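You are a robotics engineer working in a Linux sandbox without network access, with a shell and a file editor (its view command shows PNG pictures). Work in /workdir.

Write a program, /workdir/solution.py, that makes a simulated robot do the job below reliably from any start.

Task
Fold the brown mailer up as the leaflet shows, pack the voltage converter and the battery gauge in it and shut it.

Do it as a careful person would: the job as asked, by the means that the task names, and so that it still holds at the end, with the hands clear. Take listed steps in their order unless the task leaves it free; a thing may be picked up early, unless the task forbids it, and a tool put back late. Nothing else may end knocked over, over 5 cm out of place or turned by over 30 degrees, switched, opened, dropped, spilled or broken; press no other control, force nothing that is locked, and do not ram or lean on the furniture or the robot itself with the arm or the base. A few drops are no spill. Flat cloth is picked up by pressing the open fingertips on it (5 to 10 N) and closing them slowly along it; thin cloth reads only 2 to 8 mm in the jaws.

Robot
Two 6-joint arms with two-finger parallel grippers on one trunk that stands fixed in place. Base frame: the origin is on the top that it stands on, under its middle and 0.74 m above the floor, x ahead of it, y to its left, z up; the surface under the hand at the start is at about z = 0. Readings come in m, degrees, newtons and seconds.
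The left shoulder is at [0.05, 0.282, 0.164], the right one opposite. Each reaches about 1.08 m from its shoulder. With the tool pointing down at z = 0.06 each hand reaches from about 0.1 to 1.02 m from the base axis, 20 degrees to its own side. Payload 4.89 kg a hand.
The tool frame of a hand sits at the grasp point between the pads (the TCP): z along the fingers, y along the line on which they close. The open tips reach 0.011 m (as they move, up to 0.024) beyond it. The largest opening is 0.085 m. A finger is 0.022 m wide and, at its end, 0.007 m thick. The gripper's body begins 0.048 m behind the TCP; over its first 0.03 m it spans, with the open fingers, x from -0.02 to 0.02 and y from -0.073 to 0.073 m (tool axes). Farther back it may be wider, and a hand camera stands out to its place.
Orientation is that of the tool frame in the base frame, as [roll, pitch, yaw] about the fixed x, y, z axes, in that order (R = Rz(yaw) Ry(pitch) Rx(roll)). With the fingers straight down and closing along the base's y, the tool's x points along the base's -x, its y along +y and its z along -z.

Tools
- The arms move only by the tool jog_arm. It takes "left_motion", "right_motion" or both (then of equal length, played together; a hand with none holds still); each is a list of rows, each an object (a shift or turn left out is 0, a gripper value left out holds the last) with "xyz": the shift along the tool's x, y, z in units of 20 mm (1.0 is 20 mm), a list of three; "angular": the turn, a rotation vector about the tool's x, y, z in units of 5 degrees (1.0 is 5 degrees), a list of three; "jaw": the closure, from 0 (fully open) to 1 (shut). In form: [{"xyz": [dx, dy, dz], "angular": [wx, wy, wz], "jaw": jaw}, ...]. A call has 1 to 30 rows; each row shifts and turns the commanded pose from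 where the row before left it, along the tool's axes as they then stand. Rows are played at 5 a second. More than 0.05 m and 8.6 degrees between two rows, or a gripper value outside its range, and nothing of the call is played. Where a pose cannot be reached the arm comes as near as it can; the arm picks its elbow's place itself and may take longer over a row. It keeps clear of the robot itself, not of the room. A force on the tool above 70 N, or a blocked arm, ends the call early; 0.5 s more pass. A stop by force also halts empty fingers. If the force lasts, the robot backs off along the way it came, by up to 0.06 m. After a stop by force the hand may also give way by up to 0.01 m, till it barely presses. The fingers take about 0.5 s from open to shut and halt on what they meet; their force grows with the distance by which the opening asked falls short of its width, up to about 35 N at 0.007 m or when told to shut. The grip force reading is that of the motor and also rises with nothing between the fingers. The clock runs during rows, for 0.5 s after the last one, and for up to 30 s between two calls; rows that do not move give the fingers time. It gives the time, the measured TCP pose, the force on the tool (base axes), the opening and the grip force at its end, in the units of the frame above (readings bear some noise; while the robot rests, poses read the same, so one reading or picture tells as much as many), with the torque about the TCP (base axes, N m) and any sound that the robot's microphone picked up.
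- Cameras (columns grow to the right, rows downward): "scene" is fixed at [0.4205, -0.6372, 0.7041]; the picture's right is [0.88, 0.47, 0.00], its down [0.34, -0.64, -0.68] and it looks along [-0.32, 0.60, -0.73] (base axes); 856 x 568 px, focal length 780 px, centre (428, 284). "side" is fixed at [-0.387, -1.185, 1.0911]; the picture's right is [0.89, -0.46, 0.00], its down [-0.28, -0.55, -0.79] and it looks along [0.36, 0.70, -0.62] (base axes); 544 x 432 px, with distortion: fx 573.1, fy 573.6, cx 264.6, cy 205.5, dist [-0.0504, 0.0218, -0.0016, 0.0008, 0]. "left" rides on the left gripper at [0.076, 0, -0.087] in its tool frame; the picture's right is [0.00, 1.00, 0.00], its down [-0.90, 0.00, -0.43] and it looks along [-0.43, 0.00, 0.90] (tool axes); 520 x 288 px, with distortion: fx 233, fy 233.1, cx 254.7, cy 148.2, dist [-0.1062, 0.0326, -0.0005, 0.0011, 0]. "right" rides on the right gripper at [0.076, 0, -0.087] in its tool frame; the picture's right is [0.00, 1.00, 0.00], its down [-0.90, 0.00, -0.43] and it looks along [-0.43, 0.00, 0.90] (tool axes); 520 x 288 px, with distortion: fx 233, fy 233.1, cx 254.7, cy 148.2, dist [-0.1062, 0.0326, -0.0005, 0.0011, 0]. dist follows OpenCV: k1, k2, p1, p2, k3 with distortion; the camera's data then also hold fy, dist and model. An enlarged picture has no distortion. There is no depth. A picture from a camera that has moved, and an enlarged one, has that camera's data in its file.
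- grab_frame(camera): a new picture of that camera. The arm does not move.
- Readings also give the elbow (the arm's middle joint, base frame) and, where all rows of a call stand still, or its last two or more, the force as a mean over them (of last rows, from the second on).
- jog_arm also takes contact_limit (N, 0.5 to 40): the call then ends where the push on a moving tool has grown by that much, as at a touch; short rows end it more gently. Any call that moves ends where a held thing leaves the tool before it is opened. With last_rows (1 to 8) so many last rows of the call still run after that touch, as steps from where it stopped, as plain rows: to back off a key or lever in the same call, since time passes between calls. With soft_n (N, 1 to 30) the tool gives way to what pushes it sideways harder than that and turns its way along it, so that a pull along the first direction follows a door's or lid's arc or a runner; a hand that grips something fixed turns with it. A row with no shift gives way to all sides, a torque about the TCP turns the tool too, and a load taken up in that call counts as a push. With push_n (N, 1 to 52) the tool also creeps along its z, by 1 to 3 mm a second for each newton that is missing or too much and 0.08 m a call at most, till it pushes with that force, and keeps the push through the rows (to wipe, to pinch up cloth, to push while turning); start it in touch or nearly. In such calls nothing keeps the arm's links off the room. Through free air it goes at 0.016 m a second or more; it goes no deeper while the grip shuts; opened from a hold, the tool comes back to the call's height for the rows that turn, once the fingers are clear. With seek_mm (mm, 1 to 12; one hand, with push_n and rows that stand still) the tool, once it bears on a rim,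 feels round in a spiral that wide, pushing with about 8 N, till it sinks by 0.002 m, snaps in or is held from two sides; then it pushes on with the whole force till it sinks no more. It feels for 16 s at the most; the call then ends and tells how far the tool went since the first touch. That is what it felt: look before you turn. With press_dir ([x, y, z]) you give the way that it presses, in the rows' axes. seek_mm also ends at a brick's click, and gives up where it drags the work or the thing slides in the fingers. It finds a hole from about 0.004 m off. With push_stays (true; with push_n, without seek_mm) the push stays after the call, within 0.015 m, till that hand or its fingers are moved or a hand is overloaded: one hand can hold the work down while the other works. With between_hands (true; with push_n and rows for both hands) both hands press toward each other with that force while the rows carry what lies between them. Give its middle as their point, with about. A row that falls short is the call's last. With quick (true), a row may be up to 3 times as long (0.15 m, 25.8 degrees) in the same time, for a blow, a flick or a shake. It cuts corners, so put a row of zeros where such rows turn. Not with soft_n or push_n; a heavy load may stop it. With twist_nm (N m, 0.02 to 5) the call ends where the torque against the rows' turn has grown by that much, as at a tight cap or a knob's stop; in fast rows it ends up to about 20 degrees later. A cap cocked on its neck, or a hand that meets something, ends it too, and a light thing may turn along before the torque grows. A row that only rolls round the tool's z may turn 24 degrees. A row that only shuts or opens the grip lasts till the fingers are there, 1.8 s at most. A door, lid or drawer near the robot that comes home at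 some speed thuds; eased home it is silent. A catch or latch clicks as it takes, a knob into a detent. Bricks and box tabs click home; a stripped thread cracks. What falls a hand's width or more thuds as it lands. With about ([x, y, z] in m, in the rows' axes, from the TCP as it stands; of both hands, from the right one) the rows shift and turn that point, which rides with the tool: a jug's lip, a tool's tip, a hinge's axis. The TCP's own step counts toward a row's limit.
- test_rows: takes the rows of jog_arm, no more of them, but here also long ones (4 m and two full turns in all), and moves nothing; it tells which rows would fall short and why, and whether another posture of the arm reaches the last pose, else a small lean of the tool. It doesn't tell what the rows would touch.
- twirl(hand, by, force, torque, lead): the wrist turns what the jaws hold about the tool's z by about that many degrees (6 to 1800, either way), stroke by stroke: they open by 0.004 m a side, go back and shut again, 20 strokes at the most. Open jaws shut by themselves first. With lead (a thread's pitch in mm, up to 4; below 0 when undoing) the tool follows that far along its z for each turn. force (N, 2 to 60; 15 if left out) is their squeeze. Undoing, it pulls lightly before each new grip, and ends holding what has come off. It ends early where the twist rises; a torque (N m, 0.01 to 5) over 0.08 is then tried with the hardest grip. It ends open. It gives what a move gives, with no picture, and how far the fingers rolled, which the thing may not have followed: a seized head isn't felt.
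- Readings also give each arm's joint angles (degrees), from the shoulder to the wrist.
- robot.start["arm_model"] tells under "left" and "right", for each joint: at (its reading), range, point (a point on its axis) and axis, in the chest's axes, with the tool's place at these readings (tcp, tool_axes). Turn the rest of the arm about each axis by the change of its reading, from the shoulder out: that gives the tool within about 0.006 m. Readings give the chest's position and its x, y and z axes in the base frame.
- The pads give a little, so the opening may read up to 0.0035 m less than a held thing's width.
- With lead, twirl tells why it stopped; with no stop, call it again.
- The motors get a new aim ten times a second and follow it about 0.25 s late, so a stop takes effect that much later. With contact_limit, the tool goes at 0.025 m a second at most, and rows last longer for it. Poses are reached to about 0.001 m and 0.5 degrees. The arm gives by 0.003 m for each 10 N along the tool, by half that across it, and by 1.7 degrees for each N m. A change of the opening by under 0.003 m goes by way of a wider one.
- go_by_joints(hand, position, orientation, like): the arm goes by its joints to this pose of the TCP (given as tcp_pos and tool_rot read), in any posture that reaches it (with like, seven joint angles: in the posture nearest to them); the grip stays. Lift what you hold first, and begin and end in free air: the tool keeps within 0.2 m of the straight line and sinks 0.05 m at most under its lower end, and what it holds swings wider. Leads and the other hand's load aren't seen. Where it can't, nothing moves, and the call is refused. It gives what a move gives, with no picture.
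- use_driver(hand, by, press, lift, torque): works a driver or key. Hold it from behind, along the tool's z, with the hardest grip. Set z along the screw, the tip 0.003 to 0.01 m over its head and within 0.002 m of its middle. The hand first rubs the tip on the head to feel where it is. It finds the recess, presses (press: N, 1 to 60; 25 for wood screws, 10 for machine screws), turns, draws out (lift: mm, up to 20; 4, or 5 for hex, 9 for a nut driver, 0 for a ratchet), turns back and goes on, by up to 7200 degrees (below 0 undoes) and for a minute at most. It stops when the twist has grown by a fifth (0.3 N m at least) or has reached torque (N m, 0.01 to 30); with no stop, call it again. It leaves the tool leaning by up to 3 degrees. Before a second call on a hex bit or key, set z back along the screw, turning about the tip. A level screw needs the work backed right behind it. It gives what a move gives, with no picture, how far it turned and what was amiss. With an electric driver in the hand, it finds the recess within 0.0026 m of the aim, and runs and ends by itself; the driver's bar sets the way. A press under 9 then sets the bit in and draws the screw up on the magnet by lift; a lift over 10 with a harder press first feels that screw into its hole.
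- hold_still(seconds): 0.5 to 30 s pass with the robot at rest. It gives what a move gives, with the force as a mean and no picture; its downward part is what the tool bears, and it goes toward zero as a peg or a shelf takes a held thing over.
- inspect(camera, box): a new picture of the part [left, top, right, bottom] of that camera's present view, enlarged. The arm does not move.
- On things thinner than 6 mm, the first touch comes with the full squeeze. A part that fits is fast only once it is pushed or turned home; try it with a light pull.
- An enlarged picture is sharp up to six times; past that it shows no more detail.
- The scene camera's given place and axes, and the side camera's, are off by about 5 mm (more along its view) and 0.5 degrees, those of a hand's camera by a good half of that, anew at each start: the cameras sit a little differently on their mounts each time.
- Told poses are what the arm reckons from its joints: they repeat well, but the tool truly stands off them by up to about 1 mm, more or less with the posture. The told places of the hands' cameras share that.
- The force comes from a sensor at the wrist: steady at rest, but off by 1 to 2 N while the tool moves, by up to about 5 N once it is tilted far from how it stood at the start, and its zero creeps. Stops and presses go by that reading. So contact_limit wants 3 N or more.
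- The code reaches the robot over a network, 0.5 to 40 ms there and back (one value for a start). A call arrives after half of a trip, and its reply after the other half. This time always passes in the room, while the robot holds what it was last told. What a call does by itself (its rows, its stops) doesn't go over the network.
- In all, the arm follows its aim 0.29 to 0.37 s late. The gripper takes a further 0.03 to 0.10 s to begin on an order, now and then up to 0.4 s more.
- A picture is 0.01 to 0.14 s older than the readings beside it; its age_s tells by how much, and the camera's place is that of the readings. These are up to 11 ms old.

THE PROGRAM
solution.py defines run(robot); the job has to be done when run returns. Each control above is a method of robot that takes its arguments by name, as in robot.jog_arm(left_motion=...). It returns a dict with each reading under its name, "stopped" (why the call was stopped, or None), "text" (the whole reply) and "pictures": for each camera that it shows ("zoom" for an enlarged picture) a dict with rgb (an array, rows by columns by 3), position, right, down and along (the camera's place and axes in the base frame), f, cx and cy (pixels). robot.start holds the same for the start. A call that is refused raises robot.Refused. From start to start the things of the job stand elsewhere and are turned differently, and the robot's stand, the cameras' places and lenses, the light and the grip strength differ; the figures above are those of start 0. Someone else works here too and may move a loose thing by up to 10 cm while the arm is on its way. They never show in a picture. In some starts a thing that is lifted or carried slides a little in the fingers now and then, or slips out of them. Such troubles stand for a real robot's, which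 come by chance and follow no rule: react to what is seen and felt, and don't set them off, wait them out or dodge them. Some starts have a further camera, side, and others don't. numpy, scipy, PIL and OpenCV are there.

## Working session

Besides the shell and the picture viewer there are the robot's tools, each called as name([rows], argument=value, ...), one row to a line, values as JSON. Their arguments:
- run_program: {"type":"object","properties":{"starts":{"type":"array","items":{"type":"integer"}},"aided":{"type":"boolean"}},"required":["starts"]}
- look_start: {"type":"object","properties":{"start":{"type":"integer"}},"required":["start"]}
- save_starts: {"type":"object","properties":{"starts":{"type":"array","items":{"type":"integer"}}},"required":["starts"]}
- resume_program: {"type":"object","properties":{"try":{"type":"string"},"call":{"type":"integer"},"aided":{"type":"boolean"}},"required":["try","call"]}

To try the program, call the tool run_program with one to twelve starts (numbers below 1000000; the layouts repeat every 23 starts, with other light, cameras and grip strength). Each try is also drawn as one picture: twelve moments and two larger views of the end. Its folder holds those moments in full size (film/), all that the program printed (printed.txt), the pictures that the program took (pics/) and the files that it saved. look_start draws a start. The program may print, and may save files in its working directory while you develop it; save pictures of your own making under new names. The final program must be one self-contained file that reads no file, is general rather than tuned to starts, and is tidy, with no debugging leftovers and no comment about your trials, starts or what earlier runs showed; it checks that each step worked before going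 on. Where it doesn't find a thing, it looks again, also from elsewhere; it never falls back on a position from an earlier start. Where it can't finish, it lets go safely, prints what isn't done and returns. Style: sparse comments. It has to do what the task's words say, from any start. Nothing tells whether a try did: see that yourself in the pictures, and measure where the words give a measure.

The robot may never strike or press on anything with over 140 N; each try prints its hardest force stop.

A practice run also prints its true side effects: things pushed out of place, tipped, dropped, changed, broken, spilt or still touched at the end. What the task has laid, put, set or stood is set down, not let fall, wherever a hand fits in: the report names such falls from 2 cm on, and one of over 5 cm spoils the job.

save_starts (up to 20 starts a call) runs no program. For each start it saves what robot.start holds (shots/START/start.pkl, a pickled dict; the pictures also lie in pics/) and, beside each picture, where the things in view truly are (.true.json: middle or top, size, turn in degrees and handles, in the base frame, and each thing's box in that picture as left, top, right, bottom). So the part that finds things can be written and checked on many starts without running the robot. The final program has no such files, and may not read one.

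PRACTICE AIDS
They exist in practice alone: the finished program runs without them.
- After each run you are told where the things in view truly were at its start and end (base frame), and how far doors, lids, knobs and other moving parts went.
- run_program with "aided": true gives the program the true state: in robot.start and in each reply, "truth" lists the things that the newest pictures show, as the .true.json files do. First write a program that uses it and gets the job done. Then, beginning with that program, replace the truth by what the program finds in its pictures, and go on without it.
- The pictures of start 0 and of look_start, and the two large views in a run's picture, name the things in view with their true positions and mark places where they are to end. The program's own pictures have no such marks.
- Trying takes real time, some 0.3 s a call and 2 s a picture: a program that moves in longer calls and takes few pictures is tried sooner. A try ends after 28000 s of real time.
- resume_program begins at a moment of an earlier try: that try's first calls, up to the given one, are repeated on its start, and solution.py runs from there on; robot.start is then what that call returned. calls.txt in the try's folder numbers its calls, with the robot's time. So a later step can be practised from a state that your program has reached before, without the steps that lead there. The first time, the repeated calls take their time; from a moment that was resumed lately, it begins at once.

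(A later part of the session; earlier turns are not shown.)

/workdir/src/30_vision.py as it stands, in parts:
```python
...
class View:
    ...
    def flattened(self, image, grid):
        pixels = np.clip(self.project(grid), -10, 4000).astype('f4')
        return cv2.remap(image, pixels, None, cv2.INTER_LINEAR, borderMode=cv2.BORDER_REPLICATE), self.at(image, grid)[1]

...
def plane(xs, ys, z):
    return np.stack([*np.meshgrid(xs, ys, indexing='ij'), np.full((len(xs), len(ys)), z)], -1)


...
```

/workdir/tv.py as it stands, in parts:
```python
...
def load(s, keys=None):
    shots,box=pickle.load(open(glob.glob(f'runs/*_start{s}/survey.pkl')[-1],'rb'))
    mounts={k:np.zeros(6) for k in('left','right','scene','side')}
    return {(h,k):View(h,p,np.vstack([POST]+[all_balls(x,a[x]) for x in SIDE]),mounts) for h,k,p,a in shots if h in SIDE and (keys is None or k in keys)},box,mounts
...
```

```bash
cd /workdir; cat src/50_fold.py; cat src/dev.py
```

```text
# ---- the job

def tip_corner(R, jaw, direction):
    """The point of the fingertips' ends that lies farthest along a direction (tool frame)."""
    d = np.tanh(30 * (direction @ R))
    return vec(0.011 * d[0], (0.0425 * (1 - jaw) + 0.007) * d[1], reach_of(jaw))


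def tip_at(point, R, direction, jaw=1.0):
    return pose_at(point, R, tip_corner(R, jaw, direction), jaw)


def swept(hand, path):
    return np.vstack([all_balls(hand, pose) for pose in path[::max(1, len(path) // 8)] + path[-1:]])


class Job:
    def __init__(self, robot):
        self.rig = Rig(robot)
        self.mailer = None
        self.room = np.zeros((0, 4))
        self.floor = {hand: 0.0 for hand in SIDE}

    def obstacles(self):
        return np.vstack([self.room, self.mailer.balls()])

    def travel(self, hand, pose):
        self.rig.travel(hand, pose, self.obstacles())

    def park(self, hand):
        self.travel(hand, (vec(0.42, 0.33 * SIDE[hand], 0.2), upright(-X), self.rig.aim[hand][2]))

    def best(self, hand, options, card, bodies=()):
        """Of paths in order of liking, the first with nearly as much room as any."""
        rooms, whole = [], self.obstacles()
        for path in options:
            bar = max(rooms, default=-1)
            room = min(0.02, clearance(hand, path[:1], whole))
            rooms.append(room if room < bar else min(room, clearance(hand, path[::max(1, len(path) // 14)] + path[-1:], self.room, card, bodies, bar)))
            if rooms[-1] >= 0.02:
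                break
        print('   room', hand, round(max(rooms), 4))
        if max(rooms) < -0.004:
            raise Trouble(f'the {hand} hand has no room to work')
        return next(i for i, room in enumerate(rooms) if room > max(rooms) - 0.002)

    def hold_down(self, hand, spots, card, work, force=30):
        """Presses the mailer on the table at one of the spots, out of the way of the other hand's work."""
        rig, own = self.rig, SIDE[hand] * Y
        options = [[tip_at(spot + height * Z, upright(turn(Z, roll) @ self.mailer.u, lean, turn(Z, way) @ own), -Z) for height in (0.025, 0.007, 0)]
                   for lean in (10, 20, 30) for way in (0, 45, -45, 90, -90) for spot in spots for roll in (0, 90, 180, 270)]
        path = options[self.best(hand, options, card, swept(OTHER[hand], work))]
        self.travel(hand, path[0])
        rig.move(hand, path[1])
        if not rig.touch(hand, -0.014 * Z):
            raise Trouble('nothing under the hand that should hold the mailer down')
        rig.press(hand, force)

    def lift_off(self, hand, height=0.02):
        self.rig.move(hand, shifted(self.rig.aim[hand], (height + 0.01) * Z), step=0.015)
        self.rig.resync(hand)

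    def settled_force(self, hand, path=()):
        self.rig.play({hand: list(path) + [(list(path) or [self.rig.aim[hand]])[-1]] * 2})
        return self.rig.force(hand)

    def pry(self, hand, hinge, out, length, R, squeeze, angles):
        """Raises a flat panel by rubbing a fingertip up its edge, pressed toward the crease."""
        rig = self.rig
        self.travel(hand, tip_at(hinge + (length + 0.008) * out + 0.007 * Z, R, -out))
        ground = self.floor[hand]
        if rig.touch(hand, -0.011 * Z, step=0.0015):
            ground = rig.aim[hand][0][2] - reach_of(1)
            print('   ground', ground, rig.force(hand))
        rig.move(hand, tip_at(hinge * vec(1, 1, 0) + (length + 0.008) * out + (ground + 0.0008) * Z, R, -out))
        zero = self.settled_force(hand)
        if not rig.touch(hand, -0.016 * out, step=0.001):
            return False
        start = rig.aim[hand]
        tip = start[0] + R @ tip_corner(R, 1, -out) - hinge
        radius, low = tip @ out, np.degrees(np.arctan2(tip[2], tip @ out))
        print('   edge', radius - length, low)
        arc = lambda a: tip_at(hinge + radius * (cos(a + low) * out + sin(a + low) * Z), R, -out)
        force, done = self.settled_force(hand) - zero, 0
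        for angle in angles:
            push = force @ (cos(done) * out + sin(done) * Z)
            print('   pry', done, 'C %.1f T %.1f r %.1f' % (push, force @ (sin(done) * out - cos(done) * Z), (radius - length) * 1000))
            radius -= np.clip((squeeze - push) / 3500, -0.002, 0.003)
            force = self.settled_force(hand, [arc(a) for a in np.linspace(done, angle, 4)]) - zero
            done = angle
        rig.move(hand, shifted(rig.aim[hand], 0.012 * out), step=0.004)
        return True

    def front_grips(self, mailer, hand, angle, leans=(0, 15, 30)):
        """Ways to pinch the front wall, standing at this angle, toward the hand's own end: (above it, on it)."""
        end = np.sign(mailer.u @ Y) * SIDE[hand]
        along = sin(angle) * Z - cos(angle) * mailer.v
        spot = mailer.at(0.035 * end, -HINGE_V, CARD / 2) + 0.024 * along
        return [[pose_at(spot + back * along, turn(mailer.u, 90 - angle) @ upright(x * mailer.u, lean, end * mailer.u), vec(0, 0, 0.024), jaw_for(0.03))
                 for back in (0.05, 0)] for lean in leans for x in (end, -end)]

    def pinch(self, hand, path):
        self.travel(hand, path[0])
        self.rig.move(hand, path[1], step=0.02)
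        self.rig.grip(hand, 1)
        return self.rig.opening(hand) > 0.001

    def let_go(self, hand):
        self.rig.grip(hand, jaw_for(0.03))
        self.rig.move(hand, shifted(self.rig.aim[hand], -0.05 * self.rig.aim[hand][1][:, 2]), step=0.025)


def carried(pose, source, target):
    """Where a hand that holds the mailer is once the mailer has gone from source to target."""
    return target.at(*source.local(pose[0])), target.R @ source.R.T @ pose[1], pose[2]


def swung(pose, pivot, axis, degrees):
    R = turn(axis, degrees)
    return pivot + R @ (pose[0] - pivot), R @ pose[1], pose[2]


def push_arc(hinge, out, radius, angles, x, lean):
    """A fingertip under a panel, driving it round its crease; lean gives the hand's outward lean at each angle."""
    path = []
    for a in angles:
        along, normal = cos(a) * out + sin(a) * Z, cos(a) * Z - sin(a) * out
        R = upright(x, lean(a), out)
        ahead = normal if a > 90 else -out
        path.append(tip_at(hinge + radius * along - CARD / 2 * normal, R, ahead))
    return path


def finger_against(point, R, normal, toward, jaw):
    """A fingertip's side just touching a face; of open jaws, the finger that lies toward a direction."""
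    y, thick = (0, 0.007) if jaw == 1 else (np.sign(toward @ R[:, 1]) * (0.0425 * (1 - jaw) + 0.0035), 0.0035)
    depth = abs(normal @ R[:, 0]) * 0.011 + abs(normal @ R[:, 1]) * thick
    return pose_at(point - depth * normal, R, vec(0, y, reach_of(jaw)), jaw)


# jaw, turn of the hand at the start and the end, lean outward and to the front at the start and the end, height
SWEEPS = {'front ear': [(1, (90, 90), (14, 0), (8, 14), 0.03), (1, (270, 270), (14, 10), (5, 28), 0.03), (1, (0, 90), (14, 0), (8, 14), 0.03)],
          'back ear': [(1, (0, 90), (42, 0), (15, 30), 0.022), (1, (270, 270), (42, 0), (10, 32), 0.022),
                       (0, (90, 90), (23, 0), (10, 28), 0.038), (0, (270, 270), (23, 0), (10, 35), 0.038)],
          'wing': [(jaw, (roll, roll), (lean, 0), (8, 28), 0.108) for jaw, lean in ((0, 12), (1, 20)) for roll in (90, 270)]}


def sweep_paths(mailer, panel, last_angle):
    """Ways for a fingertip to sweep an ear or a wing round, from behind its wall to the inside, and to let it go."""
    name, end = panel
    side, out = -1 if name == 'front ear' else 1, end * mailer.u
    first_angle = min(0, mailer.folds.get(panel, 0)) - 20
    angles = np.linspace(first_angle, last_angle, int((last_angle - first_angle) / 10) + 1)
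    frames = [mailer.folded({panel: a}).frames()[panel] for a in angles]
    for jaw, rolls, first, last, height in SWEEPS[name]:
        path = []
        for t, (R, shift) in zip(np.interp(angles, (40, 135), (0, 1)), frames):
            roll, lean, slant = vec(rolls[0], *first) * (1 - t) + vec(rolls[1], *last) * t
            axes = turn(mailer.u, slant) @ upright(cos(roll) * out - sin(roll) * mailer.v, lean, out)
            point = R @ vec(end * (PANELS[panel][1] + 0.04 - 0.003 * t), side * (HINGE_V + height), 0) + shift
            path.append(finger_against(point, axes, R[:, 2], -out, jaw))
        yield [shifted(path[0], 0.008 * (out + side * mailer.v))] + path + path[-2:-10:-1] + [shifted(path[-9], 0.015 * out + 0.01 * Z)]


def roll_paths(mailer, end):
    for x, v, slant in ((-1, -0.008, 8), (-1, -0.01, 14), (-1, -0.005, 22), (1, -0.003, 29)):
        yield roll_path(mailer, end, x * mailer.v, v, slant)


def roll_path(mailer, end, x, v, slant):
    """The inner finger raises an end panel and drives it over the ears while the outer one backs it."""
    out = end * mailer.u
    keys = [(0.238, 0.012, 25, None)]
    keys += [(HINGE_U + 0.107 * cos(a) + 0.007, 0.0015 + 0.107 * sin(a), np.interp(a, (40, 85), (25, 15)), None) for a in range(10, 86, 5)]
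    for a in range(0, 91, 10):
        u = 0.0845 - 0.046 * sin(a) + 0.0115 * cos(a)
        keys.append((u, 0.0605 + 0.046 * cos(a) + 0.0015 * sin(a), 15, max(u, np.interp(a, (70, 90), (0.098, 0.094)))))
    keys += [(0.042, 0.054, 13, 0.091), (0.045, 0.045, 10, 0.0905), (0.047, 0.036, 6, 0.0905), (0.052, 0.03, 3, 0.0905),
             (0.06, 0.027, 0, 0.09), (0.067, 0.028, 0, 0.09), (0.074, 0.032, 0, 0.0897), (0.079, 0.034, 0, 0.0897)]
    path = []
    for u, z, lean, outer in keys:
        R = turn(mailer.u, slant) @ upright(x, lean, out)
        opening = 0 if outer is None else (outer - u) / cos(lean)
        jaw = jaw_for(opening)
        path.append(pose_at(mailer.at(end * u, v, z), R, vec(0, -np.sign(R[:, 1] @ out) * opening / 2, reach_of(jaw)), jaw))
    return path


def flap_paths(mailer, end):
    """Pinches the flap from above and turns it about its crease."""
    R, shift = mailer.frames()['flap']
    along, hinge = R[:, 1], R @ vec(0.035 * end, 0.21, CARD / 2) + shift
    slant = np.degrees(np.arctan2(-along @ mailer.v, along[2]))
    for lean, x in itertools.product((10, 25, 0), (end, -end)):
        axes = turn(mailer.u, slant) @ upright(x * mailer.u, lean, end * mailer.u)
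        above, on = [pose_at(hinge + r * along, axes, vec(0, 0, reach_of(1)), jaw_for(0.04)) for r in (0.07, 0.02)]
        yield [above, on] + [swung((*on[:2], 1), hinge, mailer.u, a) for a in range(0, 81, 5)]


def shut_paths(mailer, end):
    for u, x in itertools.product((0.02, 0.035), (end, -end)):
        yield shut_path(mailer, end * u, x * mailer.u)


def shut_path(mailer, u, x):
    """The front finger folds the flap, the rear one drives the lid; together they tuck the flap in."""
    def face(name, v, lid, flap):
        R, shift = mailer.folded({'back': 91, 'lid': lid, 'flap': flap}).frames()[name]
        return R @ vec(u, v, 0) + shift, -R[:, 2]

    first, rest, path = mailer.folds['lid'], mailer.folds['flap'], []
    keys = [(first, flap, 0.042, -25) for flap in np.linspace(rest - 20, 95, 10)]
    keys += [(lid, np.interp(lid, (0, 35), (95, 118)), np.interp(lid, (0, 60, 74), (0.042, 0.034, 0.02)), np.interp(lid, (0, 74), (-25, 30)))
             for lid in np.linspace(first, 74, 11)[1:]]
    for lid, flap, reach, slant in keys:
        R = turn(mailer.u, slant) @ upright(x)
        back = np.sign(R[:, 1] @ mailer.v) * R[:, 1]
        (point, normal), (hinge, rear) = face('flap', 0.21 + reach, lid, flap), face('lid', 0.11, lid, flap)
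        point = point + 0.007 * back * (normal @ back > 0)
        opening = np.clip((hinge - point) @ rear / (back @ rear), 0.045 if flap < 90 else 0.02, 0.07)
        path.append(pose_at(point + opening / 2 * back, R, vec(0, 0, reach_of(jaw_for(opening))), jaw_for(opening)))
    reach = (point + opening * back - hinge) @ np.cross(rear, mailer.u) * -1
    for t in np.linspace(0.125, 1, 8):
        lid, opening = 74 + 12 * t, 0.06
        R = turn(mailer.u, 30 - 22 * t) @ upright(x)
        back = np.sign(R[:, 1] @ mailer.v) * R[:, 1]
        point = face('lid', 0.11 + abs(reach), lid, 90)[0]
        path.append(pose_at(point - opening / 2 * back, R, vec(0, 0, reach_of(jaw_for(opening))), jaw_for(opening)))
    return path


# ======== dev only
import time, pickle
QUIET = True
np.set_printoptions(precision=4, suppress=True, linewidth=160)
def tname(n):
    w = n[13:].split()
    s = {'left': -1, 'right': 1}.get(w[0])
    rest = ' '.join(w[1:] if s else w)
    key = {'front wall': 'front', 'back wall': 'back', 'lid': 'lid', 'tuck flap': 'flap', 'outer wall': 'outer', 'wall top': 'top', 'inner wall': 'inner', 'lid wing': 'wing'}.get(rest, rest)
    return (key, s) if s else key
def short(k): return k if isinstance(k, str) else ''.join(w[0] for w in k[0].split()) + '+-'[k[1] < 0]
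class Spy:
    """robot proxy that keeps the newest truth"""
    def __init__(s, robot):
        s._r = robot; s.start = robot.start; s.Refused = robot.Refused; s.truth = robot.start.get('truth', []); s.folds = {}; s.n = 0; s.box = None
        s._take(robot.start)
    def _take(s, r):
        if r.get('truth'):
            s.truth = r['truth']
            for t in s.truth:
                if t['name'] == 'brown mailer': s.box = t
                elif 'now' in t and t['name'].startswith('brown mailer'): s.folds[tname(t['name'])] = t['now']
    def __getattr__(s, name):
        def f(**kw):
            r = getattr(s._r, name)(**kw); s.n += 1; s._take(r)
            if r.get('stopped'): print('   [%d] stopped: %s' % (s.n, r['stopped'][:70]))
            if name == 'jog_arm':
                extra = [l for l in r['text'].split('\n') if not l.startswith(('time', 'left_', 'right_', 'chest', 'left joints', 'right joints', 'stopped'))]
                extra = [l for l in extra if not l.startswith('stopped') and 'the commanded pose' not in l]
                if extra: print('   [%d]' % s.n, str(extra)[:200])
            return r
        return f
    def mailer(s): return Mailer(*s.box['centre'][:2], s.box['yaw'], s.folds)
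    def thing(s, name): return next((t for t in s.truth if t['name'] == name), None)
def tell(rig, tag, *cams):
    s = rig.robot
    for c in cams: s.grab_frame(camera=c)
    m = s.mailer()
    print('[%d] t=%.0f %s' % (s.n, rig.reading['time'], tag), s.box['centre'], s.box['yaw'], 'tilt', s.box['tilt'], ' '.join('%s=%.0f' % (short(k), v) for k, v in s.folds.items() if abs(v) > 1.5 and not (isinstance(k, tuple) and k[0] != 'wing' and abs(v - 90) < 7 and QUIET)),
          '|', *['%s F%s' % (h[0], (rig.force(h) @ m.R).round(1)) for h in SIDE])
    return m

def leaflet_balls(x, y, yaw):
    R = turn(Z, yaw)
    return np.array([[*(vec(x, y, 0) + R @ vec(a, -0.0965 + 0.193 * t + 0.016, 0.265 * t - 0.012)), 0.02] for a in np.linspace(-.2, .2, 21) for t in np.linspace(0.03, 0.97, 16)])

def why(hand, path, hard, mailer, touched=(), bodies=()):
    fr = mailer.frames(); worst = []
    for k, pose in enumerate(path):
        arm = arm_posture(hand, pose)
        if arm is None: worst.append((-1, k, 'reach')); continue
        own = hand_balls(pose); moving = np.vstack([own, arm[1]]); whole = np.vstack([moving, arm[0]])
        x, y, z, r = whole[FINGER_BALLS:].T
        terms = {'self': gap(own, arm[0]), 'post': gap(whole, POST), 'room': gap(moving, hard), 'other': gap(whole, bodies) - .005, 'table': (z - r).min() + .005,
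                 'behind': (x - r).min() + ELBOW_ROOM[0], 'beside': ELBOW_ROOM[1] - (abs(y) + r).max()}
        for n, p in PANEL_POINTS.items():
            if n not in touched:
                b = np.column_stack([p @ fr[n][0].T + fr[n][1], np.full(len(p), .0015)])
                d = (cdist(moving[FINGER_BALLS:, :3], b[:, :3]) - moving[FINGER_BALLS:, 3:] - .0015).min(1)
                terms['%s/%d' % (short(n), d.argmin() + FINGER_BALLS)] = d.min()
        n = min(terms, key=terms.get); worst.append((round(terms[n] * 1000), k, n))
    return sorted(worst)[:3]
```

```bash
cd /workdir; cat old/e_wings.py; echo ------; cat old/e_shut.py; echo ------; cat old/e_survey.py; echo -----; ls old; cat mk.sh; cat t.py; cat tv.py; cat fake.py
```

```text
def sweep(job, hand, panel, angle):
    rig, m = job.rig, job.mailer
    options = list(sweep_paths(m, panel, angle))
    k = job.best(hand, options, m.balls(without=[panel]), all_balls(OTHER[hand], rig.aim[OTHER[hand]])); work = options[k]; print(k)
    job.travel(hand, work[0])
    rig.move(hand, *work[:-9], step=0.01); tell(rig, 'swept', hand, 'scene')
    rig.wait(4); rig.move(hand, *work[-9:]); job.mailer = tell(rig, 'rest', hand, 'scene')

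def hold_front(job, hand):
    rig, m = job.rig, job.mailer
    grips = job.front_grips(m, hand, m.folds['front'], leans=(25, 15, 8, 0))
    work = grips[job.best(hand, grips, m.balls(without=['front']), all_balls(OTHER[hand], rig.aim[OTHER[hand]]))]
    job.pinch(hand, work)

def run(robot):
    robot = Spy(robot); job = Job(robot); rig = job.rig
    job.room = leaflet_balls(-.163, -.091, 88)
    m = job.mailer = tell(rig, 'start', 'right', 'left', 'scene')
    hold_front(job, 'left')
    sweep(job, 'right', ('wing', -1), 168)
    job.park('right'); m = job.mailer
    rig.move('left', carried(rig.aim['left'], m, m.moved(.26, -.12, 85)), step=0.015, swing=4)
    job.mailer = tell(rig, 'moved', 'left')
    job.let_go('left'); job.park('left'); job.mailer = tell(rig, 'free', 'scene')
    hold_front(job, 'right')
    sweep(job, 'left', ('wing', 1), 168)
    m = job.mailer
    options = list(flap_paths(m, 1)); work = options[job.best('left', options, m.balls(without=['flap']), all_balls('right', rig.aim['right']))]
    job.pinch('left', work); print(rig.opening('left'))
    rig.move('left', *work[2:]); tell(rig, 'flap', 'left', 'scene'); rig.wait(3)
    rig.move('left', *work[-2:-10:-1]); job.let_go('left'); job.let_go('right'); job.park('right'); m = job.mailer = tell(rig, 'flap rest', 'left', 'scene')
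    options = list(shut_paths(m)); work = options[job.best('left', options, m.balls(without=['flap', 'lid']), all_balls('right', rig.aim['right']))]
    job.travel('left', work[0])
    for a, b in ((0, 6), (6, 10), (10, 13), (13, 16), (16, 18), (18, 20), (20, 23), (23, 28)):
        rig.move('left', *work[a:b], step=0.008, contact_limit=25); tell(rig, 'shut %d' % b, 'scene')
    rig.touch('left', -0.012 * Z, force=12); tell(rig, 'down', 'left', 'scene')
    rig.wait(3); job.lift_off('left', .05); tell(rig, 'off', 'left', 'scene')
    rig.wait(10); tell(rig, 'end', 'scene')
------
def sweep(job, hand, panel, angle):
    rig, m = job.rig, job.mailer
    options = list(sweep_paths(m, panel, angle))
    k = job.best(hand, options, m.balls(without=[panel]), all_balls(OTHER[hand], rig.aim[OTHER[hand]])); work = options[k]; print(k)
    job.travel(hand, work[0])
    rig.move(hand, *work[:-9], step=0.01); tell(rig, 'swept', hand, 'scene')
    rig.wait(4); rig.move(hand, *work[-9:]); job.mailer = tell(rig, 'rest', hand, 'scene')

def hold_front(job, hand):
    rig, m = job.rig, job.mailer
    grips = job.front_grips(m, hand, m.folds['front'], leans=(25, 15, 8, 0))
    work = grips[job.best(hand, grips, m.balls(without=['front']), all_balls(OTHER[hand], rig.aim[OTHER[hand]]))]
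    job.pinch(hand, work)

def hold_top(job, hand, end):
    rig, m = job.rig, job.mailer
    options = [[pose_at(m.at(end * 0.0895, 0, z), turn(m.u, slant) @ upright(x, lean, end * m.u), vec(0, 0, reach_of(1))) for z in (0.09, 0.072)] for lean in (25, 15) for slant in (0, 15, 25) for x in (-m.v, m.v, end * m.u)]
    k = job.best(hand, options, m.balls(), all_balls(OTHER[hand], rig.aim[OTHER[hand]])); path = options[k]; print(k)
    job.travel(hand, path[0]); rig.move(hand, path[1]); print(rig.touch(hand, -0.014 * Z)); rig.press(hand, 25)
    job.mailer = tell(rig, 'held', hand)

def run(robot):
    robot = Spy(robot); job = Job(robot); rig = job.rig
    job.room = leaflet_balls(-.163, -.091, 88)
    m = job.mailer = tell(rig, 'start', 'right', 'left', 'scene')
    job.travel('left', (m.at(.2, -.1, .25), upright(m.u), 1)); hold_top(job, 'left', 1); m = job.mailer
    options = list(shut_paths(m, -1)); work = options[job.best('right', options, m.balls(without=['flap', 'lid']), all_balls('left', rig.aim['left']))]
    job.travel('right', work[0])
    for a, b in ((0, 6), (6, 10), (10, 13), (13, 16), (16, 18), (18, 20), (20, 23), (23, 28)):
        rig.move('right', *work[a:b], step=0.008, contact_limit=25); tell(rig, 'shut %d' % b, 'scene')
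    rig.touch('right', -0.012 * Z, force=12); tell(rig, 'down', 'right', 'scene')
    rig.wait(3); job.lift_off('right', .05); tell(rig, 'off', 'right', 'scene')
    rig.wait(10); tell(rig, 'end', 'scene')
------
CAMERA, SIGHT = vec(0.076, 0, -0.087), vec(-sin(15), 0, cos(15))
def viewpoint(target, distance, x, tilt):
    R = upright(x, 15 - tilt, -x)
    return pose_at(target, R, CAMERA + distance * SIGHT, 0.0)
def rest(hand): return vec(0.36, 0.45 * SIDE[hand], 0.3), upright(-X), 0.0
def run(robot):
    robot = Spy(robot); job = Job(robot); rig = job.rig
    room = np.vstack([leaflet_balls(.48, y, -90) for y in (-.1, .1)] + [leaflet_balls(-.15, -.09, 90)])
    paths = {}
    for h in SIDE:
        up = shifted(rig.aim[h], max(0, 0.34 - rig.aim[h][0][2]) * Z)
        goal = (vec(.36, .45 * SIDE[h], .34), *rest(h)[1:])
        paths[h] = through([rig.aim[h]] + around_shoulder(h, [up] + between(up, goal, 0.03), 0))
    print(rig.play(paths))
    shots = []
    for h in SIDE:
        s = SIDE[h]; rig.resync(h)
        for k in range(5):
            m = robot.mailer(); c = m.at(0, .05, 0)
            pose = [viewpoint(vec(.17, .2 * s, 0), .45, -X, 0), viewpoint(vec(.22, 0, 0), .45, -X, 0), viewpoint(c, .36, -s * Y, 5), viewpoint(vec(.13, 0, 0), .48, X, 22), viewpoint(c, .34, s * Y, 15)][k]
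            try: rig.travel(h, pose, room)
            except Trouble as e: print(h, k, e); continue
            pic = robot.grab_frame(camera=h)['pictures'][h]
            shots.append((h, k, pic, dict(rig.aim)))
        rig.travel(h, rest(h), room)
    for c in ('scene', 'side'):
        if c in robot.start['pictures']: shots.append((c, 0, robot.grab_frame(camera=c)['pictures'][c], dict(rig.aim)))
    pickle.dump((shots, robot.box), open('survey.pkl', 'wb'))
-----
base.py
e_shut.py
e_survey.py
e_wings.py
g.py
geo.py
kin.py
m0.png
m1.png
m2.png
m3.png
ortho.py
room.py
summ.py
t.py
#!/bin/bash
cd /workdir
if [ -n "$1" ]; then cat src/[0-9]*.py src/dev.py "$1" > solution.py; else cat src/[0-9]*.py > solution.py; fi
python3 -c "import ast;ast.parse(open('/workdir/solution.py').read())"
import sys,time
exec(open('/workdir/solution.py').read())
def pick(hand, options, mailer, touched, bodies=(), enough=0.012, room=np.zeros((0,4))):
    whole, card = np.vstack([room, mailer.balls()]), mailer.balls(without=touched)
    best = -1.0, None
    for path in options:
        r = min(enough, clearance(hand, path[:1], whole))
        if r > best[0]:
            r = min(r, clearance(hand, path[::max(1, len(path) // 10)] + path[-1:], room, card, bodies, best[0]))
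        if r > best[0] + 0.001: best = r, path
        if best[0] >= enough - .001: break
    return best
def plan(m, hand, end):
    holder = OTHER[hand]
    along = Z
    grips=[[pose_at(m.at(-0.035*end,-HINGE_V,.0255)+back*Z, upright(x*m.u,lean,-end*m.u), vec(0,0,.024), jaw_for(.03)) for back in (.05,0)] for lean in (15,8,0) for x in (-end,end)]
    grips=[g+[swung(g[1], m.at(-end*HINGE_U,0,0), -end*m.v, 12)] for g in grips]
    r0,g = pick(holder, grips, m, ['front'])
    if r0<0: return [r0]
    bodies = all_balls(holder,(*g[1][:2],1))
    mm=m.folded({('front ear',end):82,('back ear',end):82})
    r1,_=pick(hand,roll_paths(m,end),mm,[(n,end) for n in ('outer','top','inner','front ear','back ear')],bodies)
    if r1<0: return [r0,r1]
    r2,_=pick(hand,sweep_paths(m,('back ear',end),145),m,[('back ear',end)],bodies,.005)
    m=m.folded({('back ear',end):82})
    r3,_=pick(hand,sweep_paths(m,('front ear',end),145),m,[('front ear',end)],bodies,.005)
    return [r0,r1,r2,r3]
hand=sys.argv[1]; 
for yaw in map(int,sys.argv[2:]):
    print('yaw',yaw)
    for x in (.18,.22,.26,.30):
        row=[]
        for y in (-.15,-.1,-.05,0,.05,.1,.15):
            end=int(np.sign(sin(yaw+.01))*SIDE[hand])
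            m=Mailer(x,y,yaw,{'front':89,'back':90,('back ear',end):-33, ('back ear',-end):90,('front ear',-end):90,('outer',-end):90,('top',-end):90,('inner',-end):90})
            r=plan(m,hand,end); k=int(np.argmin(r))
            row.append('%s%4d'%('grbf'[k],max(-99,r[k]*1000))+('*' if gap(m.balls(),POST)<.01 else ' '))
        print(x,' '.join(row),flush=True)
import sys,time,glob
exec(open('/workdir/solution.py').read())
def load(s, keys=None):
    shots,box=pickle.load(open(glob.glob(f'runs/*_start{s}/survey.pkl')[-1],'rb'))
    mounts={k:np.zeros(6) for k in('left','right','scene','side')}
    return {(h,k):View(h,p,np.vstack([POST]+[all_balls(x,a[x]) for x in SIDE]),mounts) for h,k,p,a in shots if h in SIDE and (keys is None or k in keys)},box,mounts
def draw(view,m):
    im=cv2.resize(view.rgb[...,::-1]*np.where(view.free,1,.5)[...,None],None,fx=1.5,fy=1.5).astype('u1')
    p,t=edges_of(m);s=in_sight(view,m,p)
    for x,y in (view.project(p[s])+.5)*1.5-.5: im[int(round(y)),int(round(x))]=(0,255,0)
    return im
if __name__=='__main__':
  for s in map(int,sys.argv[1:]):
    V,box,mounts=load(s);t=time.time()
    use=[V[k] for k in (('left',0),('left',3),('right',0),('right',3))]
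    c=rough_places(use,Mailer(.2,0,0),(.2,.3),np.arange(-180,180,2.5));t1=time.time()-t
    c=[refine(use,m,windows=(4,)) for m in c[:3]]
    sc=[evidence(use,m)[0].sum() for m in c];m=c[int(np.argmax(sc))]
    e=lambda m:'%5.1f %5.1f %5.1f'%(*((m.centre-box['centre'])[:2]*1000),wrap(m.yaw-box['yaw']))
    m2=refine(list(V.values()),m,calibrate=list(SIDE),windows=(5,4,3,2,2))
    tot,cnt=evidence(list(V.values()),m2)
    print(s,np.round(sc),e(m),'|',e(m2),'%.2f'%(tot.sum()/cnt.sum()),*[(mounts[h]*1000).round(1) for h in SIDE],'%.1f %.1f'%(t1,time.time()-t))
  cv2.imwrite('v.png',np.vstack([np.hstack([draw(V[h,k],m2) for h in SIDE]) for k in (0,3)]+[np.hstack([cv2.resize((V[h,0].lines.max(0)*300).clip(0,255).astype('u1')[...,None].repeat(3,2),None,fx=1.5,fy=1.5) for h in SIDE])]))
"""offline dry run: rows are integrated, touches happen after 8 mm"""
import numpy as np, pickle
from scipy.spatial.transform import Rotation as Rot
class Fake:
    class Refused(Exception): pass
    def __init__(s, n=1):
        s.start = pickle.load(open(f'/workdir/shots/{n}/start.pkl', 'rb'))
        s.p = {h: [np.array(s.start[h + '_tcp_pos']), Rot.from_euler('xyz', s.start[h + '_tool_rot'], True).as_matrix(), 0.0] for h in ('left', 'right')}
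        s.t = 0; s.log = []
    def put(s, h, pose):
        s.p[h] = list(pose); s.start = s.reply()
    def reply(s, stopped=None):
        r = {'stopped': stopped, 'text': '', 'time': s.t}
        for h, (p, R, j) in s.p.items():
            r[h + '_tcp_pos'] = p.tolist(); r[h + '_tool_rot'] = Rot.from_matrix(R).as_euler('xyz', True).tolist(); r[h + '_force'] = [0, 0, 0]; r[h + '_opening'] = max(0.0027, 0.085 * (1 - j))
        return r
    def jog_arm(s, contact_limit=None, **kw):
        stop = None
        for h in s.p:
            d = 0
            for row in kw.get(h + '_motion', []):
                p, R, j = s.p[h]; step = np.array(row['xyz']) * 0.02
                assert np.linalg.norm(step) <= 0.05 and np.linalg.norm(row['angular']) * 5 <= 8.6, row
                s.p[h] = [p + R @ step, R @ Rot.from_rotvec(np.radians(np.array(row['angular']) * 5)).as_matrix(), row['jaw']]
                s.log.append((h, tuple(s.p[h])))
                d += np.linalg.norm(step)
                if contact_limit and d > 0.0075: stop = 'touch'; break
        s.t += 0.5 + 0.2 * max(len(kw.get(h + '_motion', [])) for h in s.p)
        return s.reply(stop)
    def hold_still(s, seconds): s.t += seconds; return s.reply()
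```

View /workdir/start0/pics/000_scene.png

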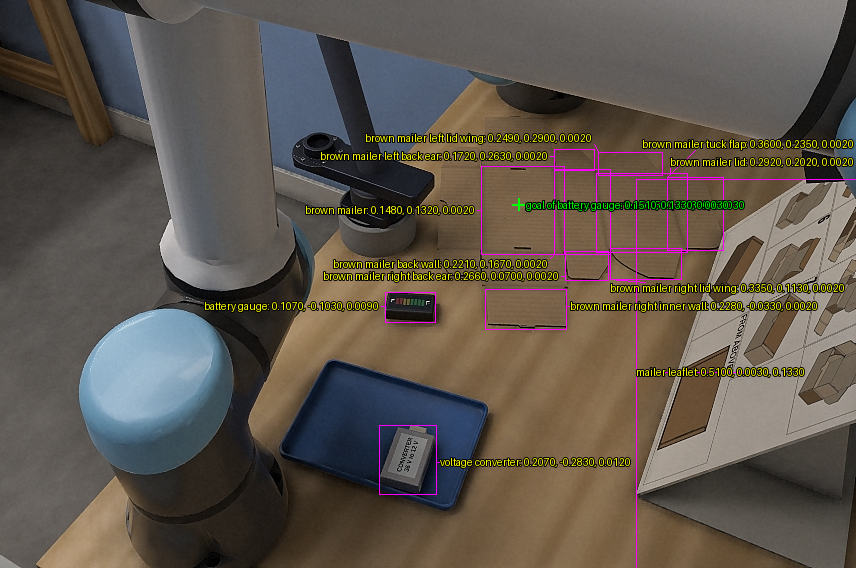

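```bash
cd /workdir; cat > lay2.py <<'E'
import json,glob,pickle
L={}
for s in range(23):
    T={}
    for f in glob.glob(f'shots/{s}/pics/*.true.json'):
        d=json.load(open(f))
        d=d if isinstance(d,list) else d.get('things',d)
        for t in d: T[t['name']]=t
    L[s]={k:(*T[k]['centre'],T[k]['yaw']) if k in T and 'centre' in T[k] else T.get(k) for k in ('brown mailer','voltage converter','battery gauge','mailer leaflet','blue tray')}
    print(s,*[' '.join('%.3f'%x for x in v[:3])+' %4.0f |'%v[3] if v else '- |' for v in L[s].values()], [k for k in T if not k.startswith('brown') and k not in L[s]][:3] if s<2 else '')
pickle.dump(L,open('layouts.pkl','wb'))
E
python3 lay2.py
cat > mos.py <<'E'
import sys
sys.argv=[sys.argv[0]]+sys.argv[1:]
exec(open('/workdir/tv.py').read().split("if __name__")[0])
ims=[]
for s in map(int,sys.argv[1:]):
    V,box,mounts=load(s)
    g=plane(np.arange(.65,-.35,-.002),np.arange(.55,-.55,-.002),0)
    row=[]
    for ks in ((('left',0),('right',0)),(('left',3),('right',3))):
        acc=np.zeros(g.shape);n=np.zeros(g.shape[:2])
        for k in ks:
            im,f=V[k].flattened(V[k].rgb,g); acc+=im*f[...,None];n+=f
        row.append((acc/np.maximum(n,1)[...,None])[...,::-1])
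    ims.append(np.hstack(row))
cv2.imwrite('v.png',np.vstack(ims))
E
./mk.sh e0.py; python3 mos.py 6 3
```

```text
0 0.148 0.132 0.002  -64 | 0.207 -0.283 0.012  102 | 0.107 -0.103 0.009   23 | 0.510 0.003 0.133  -88 | - | []
1 0.217 -0.124 0.002  110 | 0.095 0.209 0.012  -68 | 0.330 0.281 0.009  140 | - | - | []
2 0.159 -0.083 0.002   74 | 0.089 0.209 0.012    3 | 0.221 0.349 0.009   39 | - | - | 
3 0.226 -0.020 0.002   69 | 0.269 0.182 0.011  172 | 0.224 0.340 0.009  -95 | - | - | 
4 0.160 -0.118 0.002   92 | 0.209 0.290 0.008  167 | 0.005 0.219 0.013   75 | - | - | 
5 0.195 -0.178 0.002  114 | 0.213 0.263 0.012  -37 | 0.166 0.088 0.009  -56 | - | - | 
6 0.159 0.144 0.002  -99 | 0.225 -0.220 0.012   11 | 0.226 -0.134 0.009  118 | 0.488 -0.087 0.134  -98 | - | 
7 0.203 -0.100 0.002  106 | 0.005 0.221 0.012   52 | 0.110 0.249 0.013   31 | - | - | 
8 0.141 -0.189 0.002  109 | 0.069 0.195 0.012  134 | 0.172 0.049 0.009  113 | - | - | 
9 0.188 -0.078 0.002  108 | 0.036 0.147 0.008 -115 | 0.095 0.259 0.013 -106 | - | - | 
10 0.199 -0.084 0.002   76 | 0.018 0.273 0.012   75 | 0.229 0.236 0.009  -60 | - | - | 
11 0.107 -0.147 0.002   98 | 0.028 0.278 0.012   31 | 0.236 0.065 0.009   79 | - | - | 
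12 0.143 -0.165 0.002  104 | 0.242 0.158 0.008   65 | 0.059 0.246 0.013   23 | - | - | 
13 0.150 -0.161 0.002   55 | 0.013 0.202 0.012 -146 | 0.232 0.104 0.009    5 | - | - | 
14 0.280 -0.080 0.002   88 | 0.043 0.150 0.008   25 | 0.346 0.107 0.011  119 | - | - | 
15 0.185 -0.074 0.002  110 | 0.024 0.200 0.008   -1 | 0.120 0.155 0.010   77 | - | - | 
16 0.140 0.082 0.002 -101 | 0.010 -0.227 0.008   84 | 0.011 -0.129 0.009  178 | 0.496 0.098 0.134  -88 | - | 
17 0.144 -0.143 0.002   92 | 0.128 0.215 0.012   54 | 0.265 0.185 0.009  -56 | - | - | 
18 0.142 0.106 0.002 -101 | 0.237 -0.194 0.012 -164 | 0.009 -0.203 0.009  -95 | 0.511 0.023 0.134  -85 | - | 
19 0.156 -0.109 0.002  118 | 0.021 0.136 0.012 -110 | 0.241 0.177 0.009 -138 | - | - | 
20 0.177 -0.098 0.002   58 | 0.283 0.222 0.008  172 | 0.188 0.358 0.009 -164 | - | - | 
21 0.105 -0.155 0.002  107 | 0.030 0.184 0.012  119 | 0.243 0.271 0.009 -134 | - | - | 
22 0.150 -0.104 0.002   94 | 0.103 0.265 0.012  -39 | 0.234 0.169 0.009 -101 | - | - | [ WARN:0@6.156] global loadsave.cpp:1063 imwrite_ Unsupported depth image for selected encoder is fallbacked to CV_8U.
```

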